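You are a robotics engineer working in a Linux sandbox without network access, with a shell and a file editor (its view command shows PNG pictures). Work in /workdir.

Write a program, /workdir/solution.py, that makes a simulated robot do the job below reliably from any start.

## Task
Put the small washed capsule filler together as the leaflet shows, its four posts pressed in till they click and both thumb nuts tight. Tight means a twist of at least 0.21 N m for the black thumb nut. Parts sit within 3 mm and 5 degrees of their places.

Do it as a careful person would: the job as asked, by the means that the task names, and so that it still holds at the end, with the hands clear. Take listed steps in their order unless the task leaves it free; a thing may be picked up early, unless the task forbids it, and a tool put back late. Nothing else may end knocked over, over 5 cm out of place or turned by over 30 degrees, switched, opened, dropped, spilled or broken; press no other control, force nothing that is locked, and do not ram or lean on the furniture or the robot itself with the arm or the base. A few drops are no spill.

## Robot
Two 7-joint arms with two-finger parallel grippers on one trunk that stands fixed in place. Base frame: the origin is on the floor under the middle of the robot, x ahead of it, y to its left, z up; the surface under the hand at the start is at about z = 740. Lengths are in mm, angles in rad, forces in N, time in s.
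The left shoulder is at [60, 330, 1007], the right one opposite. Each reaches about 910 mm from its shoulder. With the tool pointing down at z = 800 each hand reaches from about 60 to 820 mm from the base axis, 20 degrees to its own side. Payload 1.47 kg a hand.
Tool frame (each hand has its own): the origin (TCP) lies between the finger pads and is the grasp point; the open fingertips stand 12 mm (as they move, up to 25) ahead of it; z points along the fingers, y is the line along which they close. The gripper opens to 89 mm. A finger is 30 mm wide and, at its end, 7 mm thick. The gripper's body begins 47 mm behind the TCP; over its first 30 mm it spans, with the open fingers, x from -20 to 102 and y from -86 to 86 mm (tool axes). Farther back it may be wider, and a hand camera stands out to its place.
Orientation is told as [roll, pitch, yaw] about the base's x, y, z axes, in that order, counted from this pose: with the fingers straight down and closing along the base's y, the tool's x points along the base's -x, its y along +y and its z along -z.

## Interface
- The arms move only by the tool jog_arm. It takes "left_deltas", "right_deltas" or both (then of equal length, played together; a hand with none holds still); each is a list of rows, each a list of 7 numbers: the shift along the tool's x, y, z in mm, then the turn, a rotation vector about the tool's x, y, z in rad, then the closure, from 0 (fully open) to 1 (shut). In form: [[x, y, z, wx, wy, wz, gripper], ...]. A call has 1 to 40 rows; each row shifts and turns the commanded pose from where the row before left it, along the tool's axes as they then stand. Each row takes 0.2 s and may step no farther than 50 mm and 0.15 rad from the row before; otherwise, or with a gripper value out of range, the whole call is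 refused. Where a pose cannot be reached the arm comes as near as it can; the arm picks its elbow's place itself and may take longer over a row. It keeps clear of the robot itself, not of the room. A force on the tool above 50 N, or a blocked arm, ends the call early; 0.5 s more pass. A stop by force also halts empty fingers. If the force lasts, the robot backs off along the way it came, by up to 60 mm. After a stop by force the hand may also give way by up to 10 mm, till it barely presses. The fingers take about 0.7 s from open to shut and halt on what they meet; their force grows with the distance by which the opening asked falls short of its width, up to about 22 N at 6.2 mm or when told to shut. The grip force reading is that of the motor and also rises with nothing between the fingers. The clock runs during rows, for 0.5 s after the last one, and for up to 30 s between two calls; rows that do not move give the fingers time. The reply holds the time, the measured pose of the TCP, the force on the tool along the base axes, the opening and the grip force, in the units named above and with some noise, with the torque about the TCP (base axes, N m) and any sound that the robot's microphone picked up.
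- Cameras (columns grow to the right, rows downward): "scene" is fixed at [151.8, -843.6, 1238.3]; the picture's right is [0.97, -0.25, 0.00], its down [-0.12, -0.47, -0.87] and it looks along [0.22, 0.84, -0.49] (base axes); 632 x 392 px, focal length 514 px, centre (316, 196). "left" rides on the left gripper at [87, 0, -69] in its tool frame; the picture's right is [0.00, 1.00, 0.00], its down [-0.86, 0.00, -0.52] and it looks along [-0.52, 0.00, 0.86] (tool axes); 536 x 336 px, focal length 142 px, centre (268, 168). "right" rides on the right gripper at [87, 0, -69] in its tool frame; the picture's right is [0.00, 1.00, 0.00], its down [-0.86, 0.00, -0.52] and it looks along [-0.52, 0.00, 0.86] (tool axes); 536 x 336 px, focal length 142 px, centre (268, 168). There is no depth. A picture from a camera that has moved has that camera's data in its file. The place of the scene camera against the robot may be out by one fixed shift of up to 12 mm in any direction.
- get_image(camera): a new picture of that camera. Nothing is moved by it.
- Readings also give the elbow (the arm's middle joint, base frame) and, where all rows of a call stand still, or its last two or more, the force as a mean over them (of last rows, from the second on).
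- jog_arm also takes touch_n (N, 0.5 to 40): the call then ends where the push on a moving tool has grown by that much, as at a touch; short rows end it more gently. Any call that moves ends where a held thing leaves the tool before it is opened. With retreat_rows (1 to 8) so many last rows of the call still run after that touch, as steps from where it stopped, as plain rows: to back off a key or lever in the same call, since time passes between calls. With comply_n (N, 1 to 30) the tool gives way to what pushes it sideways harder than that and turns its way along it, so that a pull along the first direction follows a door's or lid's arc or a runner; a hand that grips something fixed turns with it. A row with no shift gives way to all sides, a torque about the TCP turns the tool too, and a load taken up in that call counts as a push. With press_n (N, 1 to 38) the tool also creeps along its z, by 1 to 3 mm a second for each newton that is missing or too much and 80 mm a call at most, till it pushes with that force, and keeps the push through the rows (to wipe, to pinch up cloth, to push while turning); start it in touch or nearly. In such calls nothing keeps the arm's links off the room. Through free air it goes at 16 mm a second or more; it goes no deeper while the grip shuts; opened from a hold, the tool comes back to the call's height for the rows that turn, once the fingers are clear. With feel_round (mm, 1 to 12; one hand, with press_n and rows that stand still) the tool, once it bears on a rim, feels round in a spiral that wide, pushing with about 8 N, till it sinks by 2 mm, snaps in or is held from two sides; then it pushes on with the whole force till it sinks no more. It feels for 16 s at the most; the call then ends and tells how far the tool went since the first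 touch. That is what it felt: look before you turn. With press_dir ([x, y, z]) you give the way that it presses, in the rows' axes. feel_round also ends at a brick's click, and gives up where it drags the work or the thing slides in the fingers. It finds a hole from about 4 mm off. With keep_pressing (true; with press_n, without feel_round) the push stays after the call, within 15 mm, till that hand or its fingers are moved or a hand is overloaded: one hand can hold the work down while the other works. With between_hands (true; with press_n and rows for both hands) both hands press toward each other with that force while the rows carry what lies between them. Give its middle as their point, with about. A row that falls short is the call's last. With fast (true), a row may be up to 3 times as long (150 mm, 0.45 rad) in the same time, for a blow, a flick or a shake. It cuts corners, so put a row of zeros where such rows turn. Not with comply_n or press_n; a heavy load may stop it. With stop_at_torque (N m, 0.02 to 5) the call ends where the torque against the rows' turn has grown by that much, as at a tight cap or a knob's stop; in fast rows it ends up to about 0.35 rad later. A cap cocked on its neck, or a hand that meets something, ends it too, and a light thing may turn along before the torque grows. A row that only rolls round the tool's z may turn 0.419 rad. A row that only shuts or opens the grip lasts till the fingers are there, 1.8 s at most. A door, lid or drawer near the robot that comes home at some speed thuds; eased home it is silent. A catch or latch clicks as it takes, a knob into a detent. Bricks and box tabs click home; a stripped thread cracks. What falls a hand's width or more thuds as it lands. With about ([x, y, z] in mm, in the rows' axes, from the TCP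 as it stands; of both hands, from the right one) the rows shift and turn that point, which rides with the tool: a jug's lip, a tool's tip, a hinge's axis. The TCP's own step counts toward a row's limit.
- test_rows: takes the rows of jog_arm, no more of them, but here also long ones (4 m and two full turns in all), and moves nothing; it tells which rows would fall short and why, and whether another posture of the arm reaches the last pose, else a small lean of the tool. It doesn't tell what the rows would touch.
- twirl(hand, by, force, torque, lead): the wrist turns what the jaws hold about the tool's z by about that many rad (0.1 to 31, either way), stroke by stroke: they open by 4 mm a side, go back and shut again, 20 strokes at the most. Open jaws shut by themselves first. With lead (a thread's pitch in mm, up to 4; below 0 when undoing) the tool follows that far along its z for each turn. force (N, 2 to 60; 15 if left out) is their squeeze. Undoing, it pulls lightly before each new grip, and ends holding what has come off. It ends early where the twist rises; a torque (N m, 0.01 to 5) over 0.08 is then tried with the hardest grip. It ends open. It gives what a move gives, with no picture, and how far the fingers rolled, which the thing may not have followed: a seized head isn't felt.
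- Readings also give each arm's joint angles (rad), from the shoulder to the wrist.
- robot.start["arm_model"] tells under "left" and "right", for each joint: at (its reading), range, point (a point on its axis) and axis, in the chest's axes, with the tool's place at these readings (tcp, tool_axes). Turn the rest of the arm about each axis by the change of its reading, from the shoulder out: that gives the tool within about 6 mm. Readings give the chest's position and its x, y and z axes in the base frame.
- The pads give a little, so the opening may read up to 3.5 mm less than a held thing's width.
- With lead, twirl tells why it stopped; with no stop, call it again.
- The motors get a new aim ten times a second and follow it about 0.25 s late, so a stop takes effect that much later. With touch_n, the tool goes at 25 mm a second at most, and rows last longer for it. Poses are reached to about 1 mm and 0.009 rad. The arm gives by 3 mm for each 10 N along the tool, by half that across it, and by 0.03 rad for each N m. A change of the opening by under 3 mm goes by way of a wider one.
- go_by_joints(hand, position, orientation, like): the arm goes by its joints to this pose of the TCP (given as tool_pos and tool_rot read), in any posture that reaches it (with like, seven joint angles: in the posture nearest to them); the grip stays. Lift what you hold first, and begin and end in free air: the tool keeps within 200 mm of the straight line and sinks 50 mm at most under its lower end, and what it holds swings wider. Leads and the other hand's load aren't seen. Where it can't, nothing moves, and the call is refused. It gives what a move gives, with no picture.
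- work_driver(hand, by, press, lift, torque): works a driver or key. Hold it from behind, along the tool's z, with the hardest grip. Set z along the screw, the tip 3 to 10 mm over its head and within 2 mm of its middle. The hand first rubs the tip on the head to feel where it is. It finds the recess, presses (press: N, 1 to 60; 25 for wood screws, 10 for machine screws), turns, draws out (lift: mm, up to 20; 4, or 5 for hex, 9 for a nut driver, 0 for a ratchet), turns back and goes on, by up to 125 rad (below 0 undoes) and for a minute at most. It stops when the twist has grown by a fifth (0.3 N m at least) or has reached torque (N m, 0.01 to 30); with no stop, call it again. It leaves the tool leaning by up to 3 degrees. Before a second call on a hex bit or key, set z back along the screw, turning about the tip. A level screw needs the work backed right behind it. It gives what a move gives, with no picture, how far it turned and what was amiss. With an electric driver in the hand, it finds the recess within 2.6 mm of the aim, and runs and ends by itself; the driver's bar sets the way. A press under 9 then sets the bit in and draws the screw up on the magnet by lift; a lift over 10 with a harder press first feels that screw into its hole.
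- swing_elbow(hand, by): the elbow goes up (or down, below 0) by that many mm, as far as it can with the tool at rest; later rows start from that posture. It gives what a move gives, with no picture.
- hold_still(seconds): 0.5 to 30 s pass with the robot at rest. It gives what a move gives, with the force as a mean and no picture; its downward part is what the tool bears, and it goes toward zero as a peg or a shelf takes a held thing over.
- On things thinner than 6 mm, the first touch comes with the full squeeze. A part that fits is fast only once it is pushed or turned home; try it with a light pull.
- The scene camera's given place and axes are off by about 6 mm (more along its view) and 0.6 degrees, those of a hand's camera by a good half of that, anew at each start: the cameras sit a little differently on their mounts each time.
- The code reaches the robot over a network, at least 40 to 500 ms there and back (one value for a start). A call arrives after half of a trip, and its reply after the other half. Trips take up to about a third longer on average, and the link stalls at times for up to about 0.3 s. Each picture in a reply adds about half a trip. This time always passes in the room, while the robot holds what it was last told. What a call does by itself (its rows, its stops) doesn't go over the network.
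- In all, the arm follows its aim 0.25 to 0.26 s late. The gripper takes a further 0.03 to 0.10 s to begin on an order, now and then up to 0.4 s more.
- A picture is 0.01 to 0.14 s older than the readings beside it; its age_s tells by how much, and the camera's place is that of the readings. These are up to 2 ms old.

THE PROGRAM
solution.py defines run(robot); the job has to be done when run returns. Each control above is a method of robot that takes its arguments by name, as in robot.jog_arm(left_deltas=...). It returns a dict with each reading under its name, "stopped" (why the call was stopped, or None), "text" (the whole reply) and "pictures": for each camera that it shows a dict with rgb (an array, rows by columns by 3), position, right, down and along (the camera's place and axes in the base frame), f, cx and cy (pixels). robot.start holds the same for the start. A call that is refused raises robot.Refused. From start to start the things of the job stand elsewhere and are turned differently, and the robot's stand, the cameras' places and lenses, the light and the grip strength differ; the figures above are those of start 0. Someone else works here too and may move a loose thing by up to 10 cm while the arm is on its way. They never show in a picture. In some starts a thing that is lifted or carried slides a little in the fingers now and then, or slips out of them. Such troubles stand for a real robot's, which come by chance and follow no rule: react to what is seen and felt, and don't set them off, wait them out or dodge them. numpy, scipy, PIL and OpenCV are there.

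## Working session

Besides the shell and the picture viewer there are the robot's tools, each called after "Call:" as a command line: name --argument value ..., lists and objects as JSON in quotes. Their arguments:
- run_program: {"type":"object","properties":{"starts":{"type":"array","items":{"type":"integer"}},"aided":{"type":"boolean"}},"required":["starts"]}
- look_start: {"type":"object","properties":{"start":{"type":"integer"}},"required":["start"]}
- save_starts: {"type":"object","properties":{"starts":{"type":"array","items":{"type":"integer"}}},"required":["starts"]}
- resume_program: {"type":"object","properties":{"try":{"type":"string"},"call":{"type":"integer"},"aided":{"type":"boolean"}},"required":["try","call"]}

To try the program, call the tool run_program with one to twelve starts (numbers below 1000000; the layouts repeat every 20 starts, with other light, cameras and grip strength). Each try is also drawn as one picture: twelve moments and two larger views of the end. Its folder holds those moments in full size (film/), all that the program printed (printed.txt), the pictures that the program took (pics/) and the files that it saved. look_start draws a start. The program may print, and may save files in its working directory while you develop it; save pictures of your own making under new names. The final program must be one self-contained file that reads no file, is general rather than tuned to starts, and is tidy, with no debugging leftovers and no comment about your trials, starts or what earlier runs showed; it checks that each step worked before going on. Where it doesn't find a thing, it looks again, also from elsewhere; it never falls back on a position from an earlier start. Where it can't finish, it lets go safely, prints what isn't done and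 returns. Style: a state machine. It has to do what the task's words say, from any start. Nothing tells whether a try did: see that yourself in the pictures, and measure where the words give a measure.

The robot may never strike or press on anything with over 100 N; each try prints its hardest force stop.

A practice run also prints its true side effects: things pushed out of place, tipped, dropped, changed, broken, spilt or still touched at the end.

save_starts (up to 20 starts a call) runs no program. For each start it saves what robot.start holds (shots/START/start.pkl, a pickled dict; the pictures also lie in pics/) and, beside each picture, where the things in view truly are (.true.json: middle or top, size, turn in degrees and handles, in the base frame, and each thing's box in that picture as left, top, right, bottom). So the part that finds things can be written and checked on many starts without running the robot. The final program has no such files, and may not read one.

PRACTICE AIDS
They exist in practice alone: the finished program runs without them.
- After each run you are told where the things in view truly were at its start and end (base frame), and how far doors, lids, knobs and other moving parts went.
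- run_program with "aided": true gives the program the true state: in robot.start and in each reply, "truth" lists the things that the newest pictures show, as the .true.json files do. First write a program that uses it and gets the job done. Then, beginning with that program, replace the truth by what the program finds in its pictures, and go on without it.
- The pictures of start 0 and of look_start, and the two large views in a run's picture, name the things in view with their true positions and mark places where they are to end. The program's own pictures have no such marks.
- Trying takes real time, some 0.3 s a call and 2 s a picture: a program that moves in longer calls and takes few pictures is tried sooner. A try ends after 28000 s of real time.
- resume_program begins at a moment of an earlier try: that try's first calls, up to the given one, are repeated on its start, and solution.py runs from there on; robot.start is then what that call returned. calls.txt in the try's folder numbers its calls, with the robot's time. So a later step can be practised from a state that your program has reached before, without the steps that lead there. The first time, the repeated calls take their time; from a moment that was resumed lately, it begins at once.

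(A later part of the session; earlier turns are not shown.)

View /tmp/end328.png

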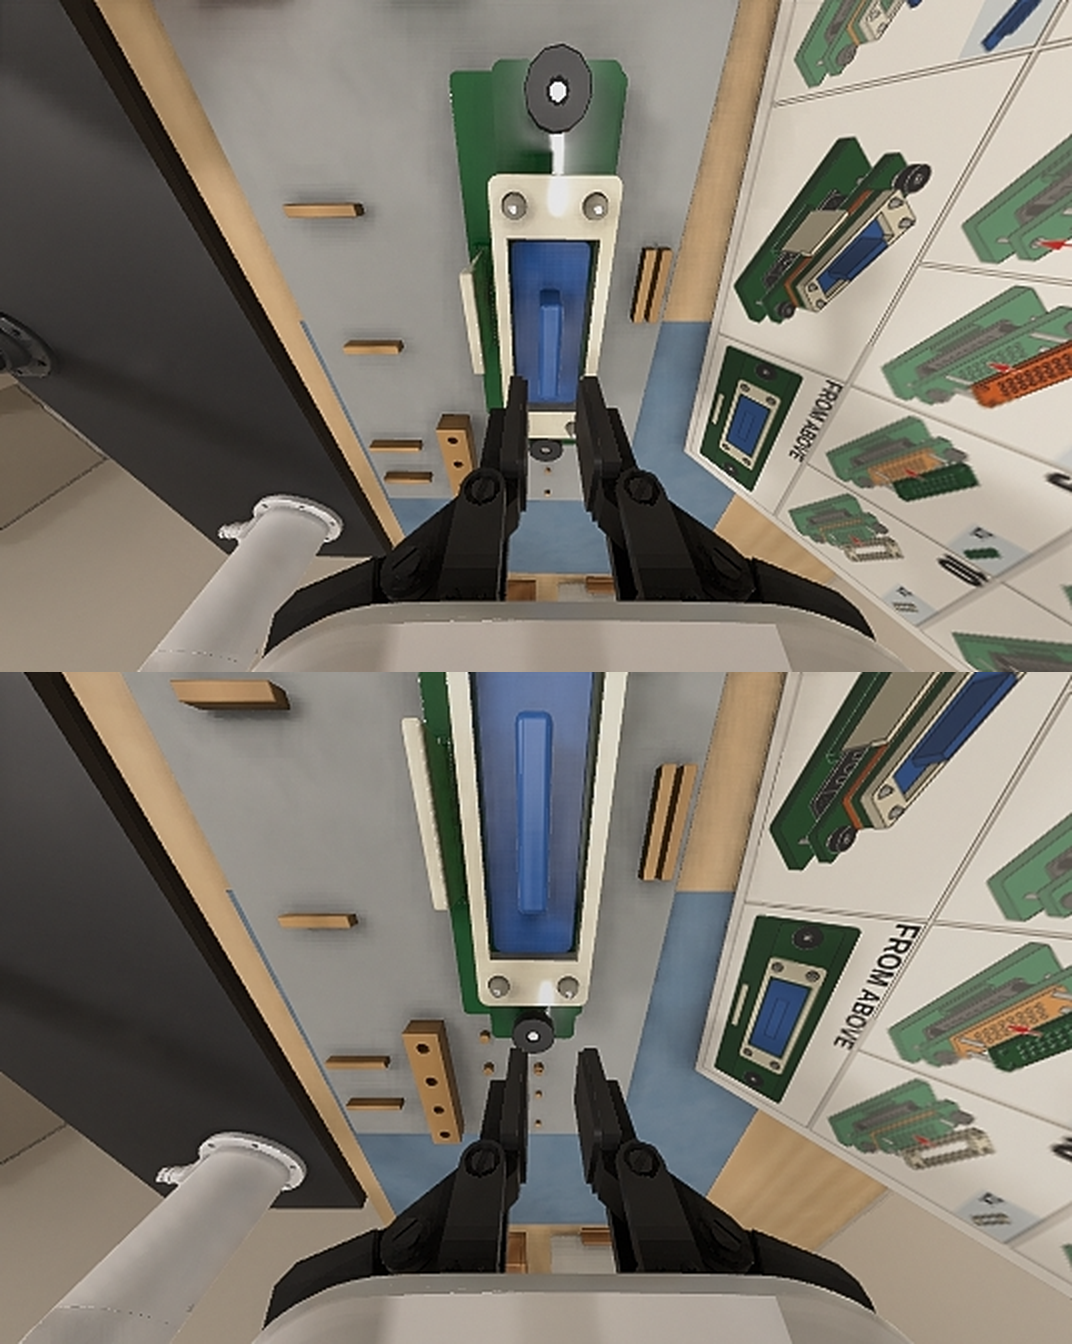

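```bash
cd /workdir; python3 -m py_compile solution.py && echo compiles; grep -nE '^(import|from) ' solution.py; grep -nEi 'open\(|truth|pickle|imwrite|\.save\(|debug|start [0-9]|trial|TODO' solution.py | head; for s in 320 321 322 323 324 325 326 327 328 329; do echo "$s: $(tail -1 runs/043_start$s/printed.txt | cut -c1-220)"; done; echo; grep -v 'in place$' runs/043_start329/printed.txt; echo; grep -v 'in place$' runs/043_start327/printed.txt
```

```text
compiles
5:import contextlib
6:import copy
7:import enum
8:import functools
9:import itertools
10:from dataclasses import dataclass, field, replace
12:import cv2
13:import numpy as np
14:from scipy import ndimage
15:from scipy.optimize import least_squares
16:from scipy.spatial.transform import Rotation
685:        def misfit(trial):
686:            there = nudged(pose, shape, trial, axes)
689:            return np.concatenate([softened(error) for error in errors] + [trial / spread])
743:    def unpack(trial):
744:        return mount @ frame(trial[:3], trial[3:6]), nudged(pose, shape, trial[6:], np.eye(4))
746:    def errors(trial):
747:        camera, there = unpack(trial)
752:    steps = least_squares(lambda trial: np.append(errors(trial), trial / scale), np.zeros(12), x_scale=scale,
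754:    steps = least_squares(lambda trial: np.append(softened(errors(trial)), trial / scale), steps, x_scale=scale).x
873:    rough = max((appraised(shape, trial, views, others)
320: the filler is together
321: the filler is together
322: not done: ejector plate, spring, spring, spring, spring, long plate, washer, washer, thumb nut, thumb nut, middle plate, capping plate, guard frame, scraper card, tamper, tightening
323: the filler is together
324: the filler is together
325: the filler is together
326: the filler is together
327: the filler is together
328: the filler is together
329: the filler is together

carry: the thumb nut left the fingers
thumb nuts tight
carry: the middle plate left the fingers
carry: the middle plate left the fingers
approach: the middle plate cannot be taken as it lies
carry: the capping plate left the fingers
approach: the capping plate cannot be taken as it lies
the filler is together

approach: the spring cannot be taken as it lies
approach: the spring cannot be taken as it lies
approach: the spring cannot be taken as it lies
approach: the spring cannot be taken as it lies
approach: the spring cannot be taken as it lies
approach: the spring cannot be taken as it lies
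approach: the spring cannot be taken as it lies
approach: the spring cannot be taken as it lies
thumb nuts tight
the filler is together
```

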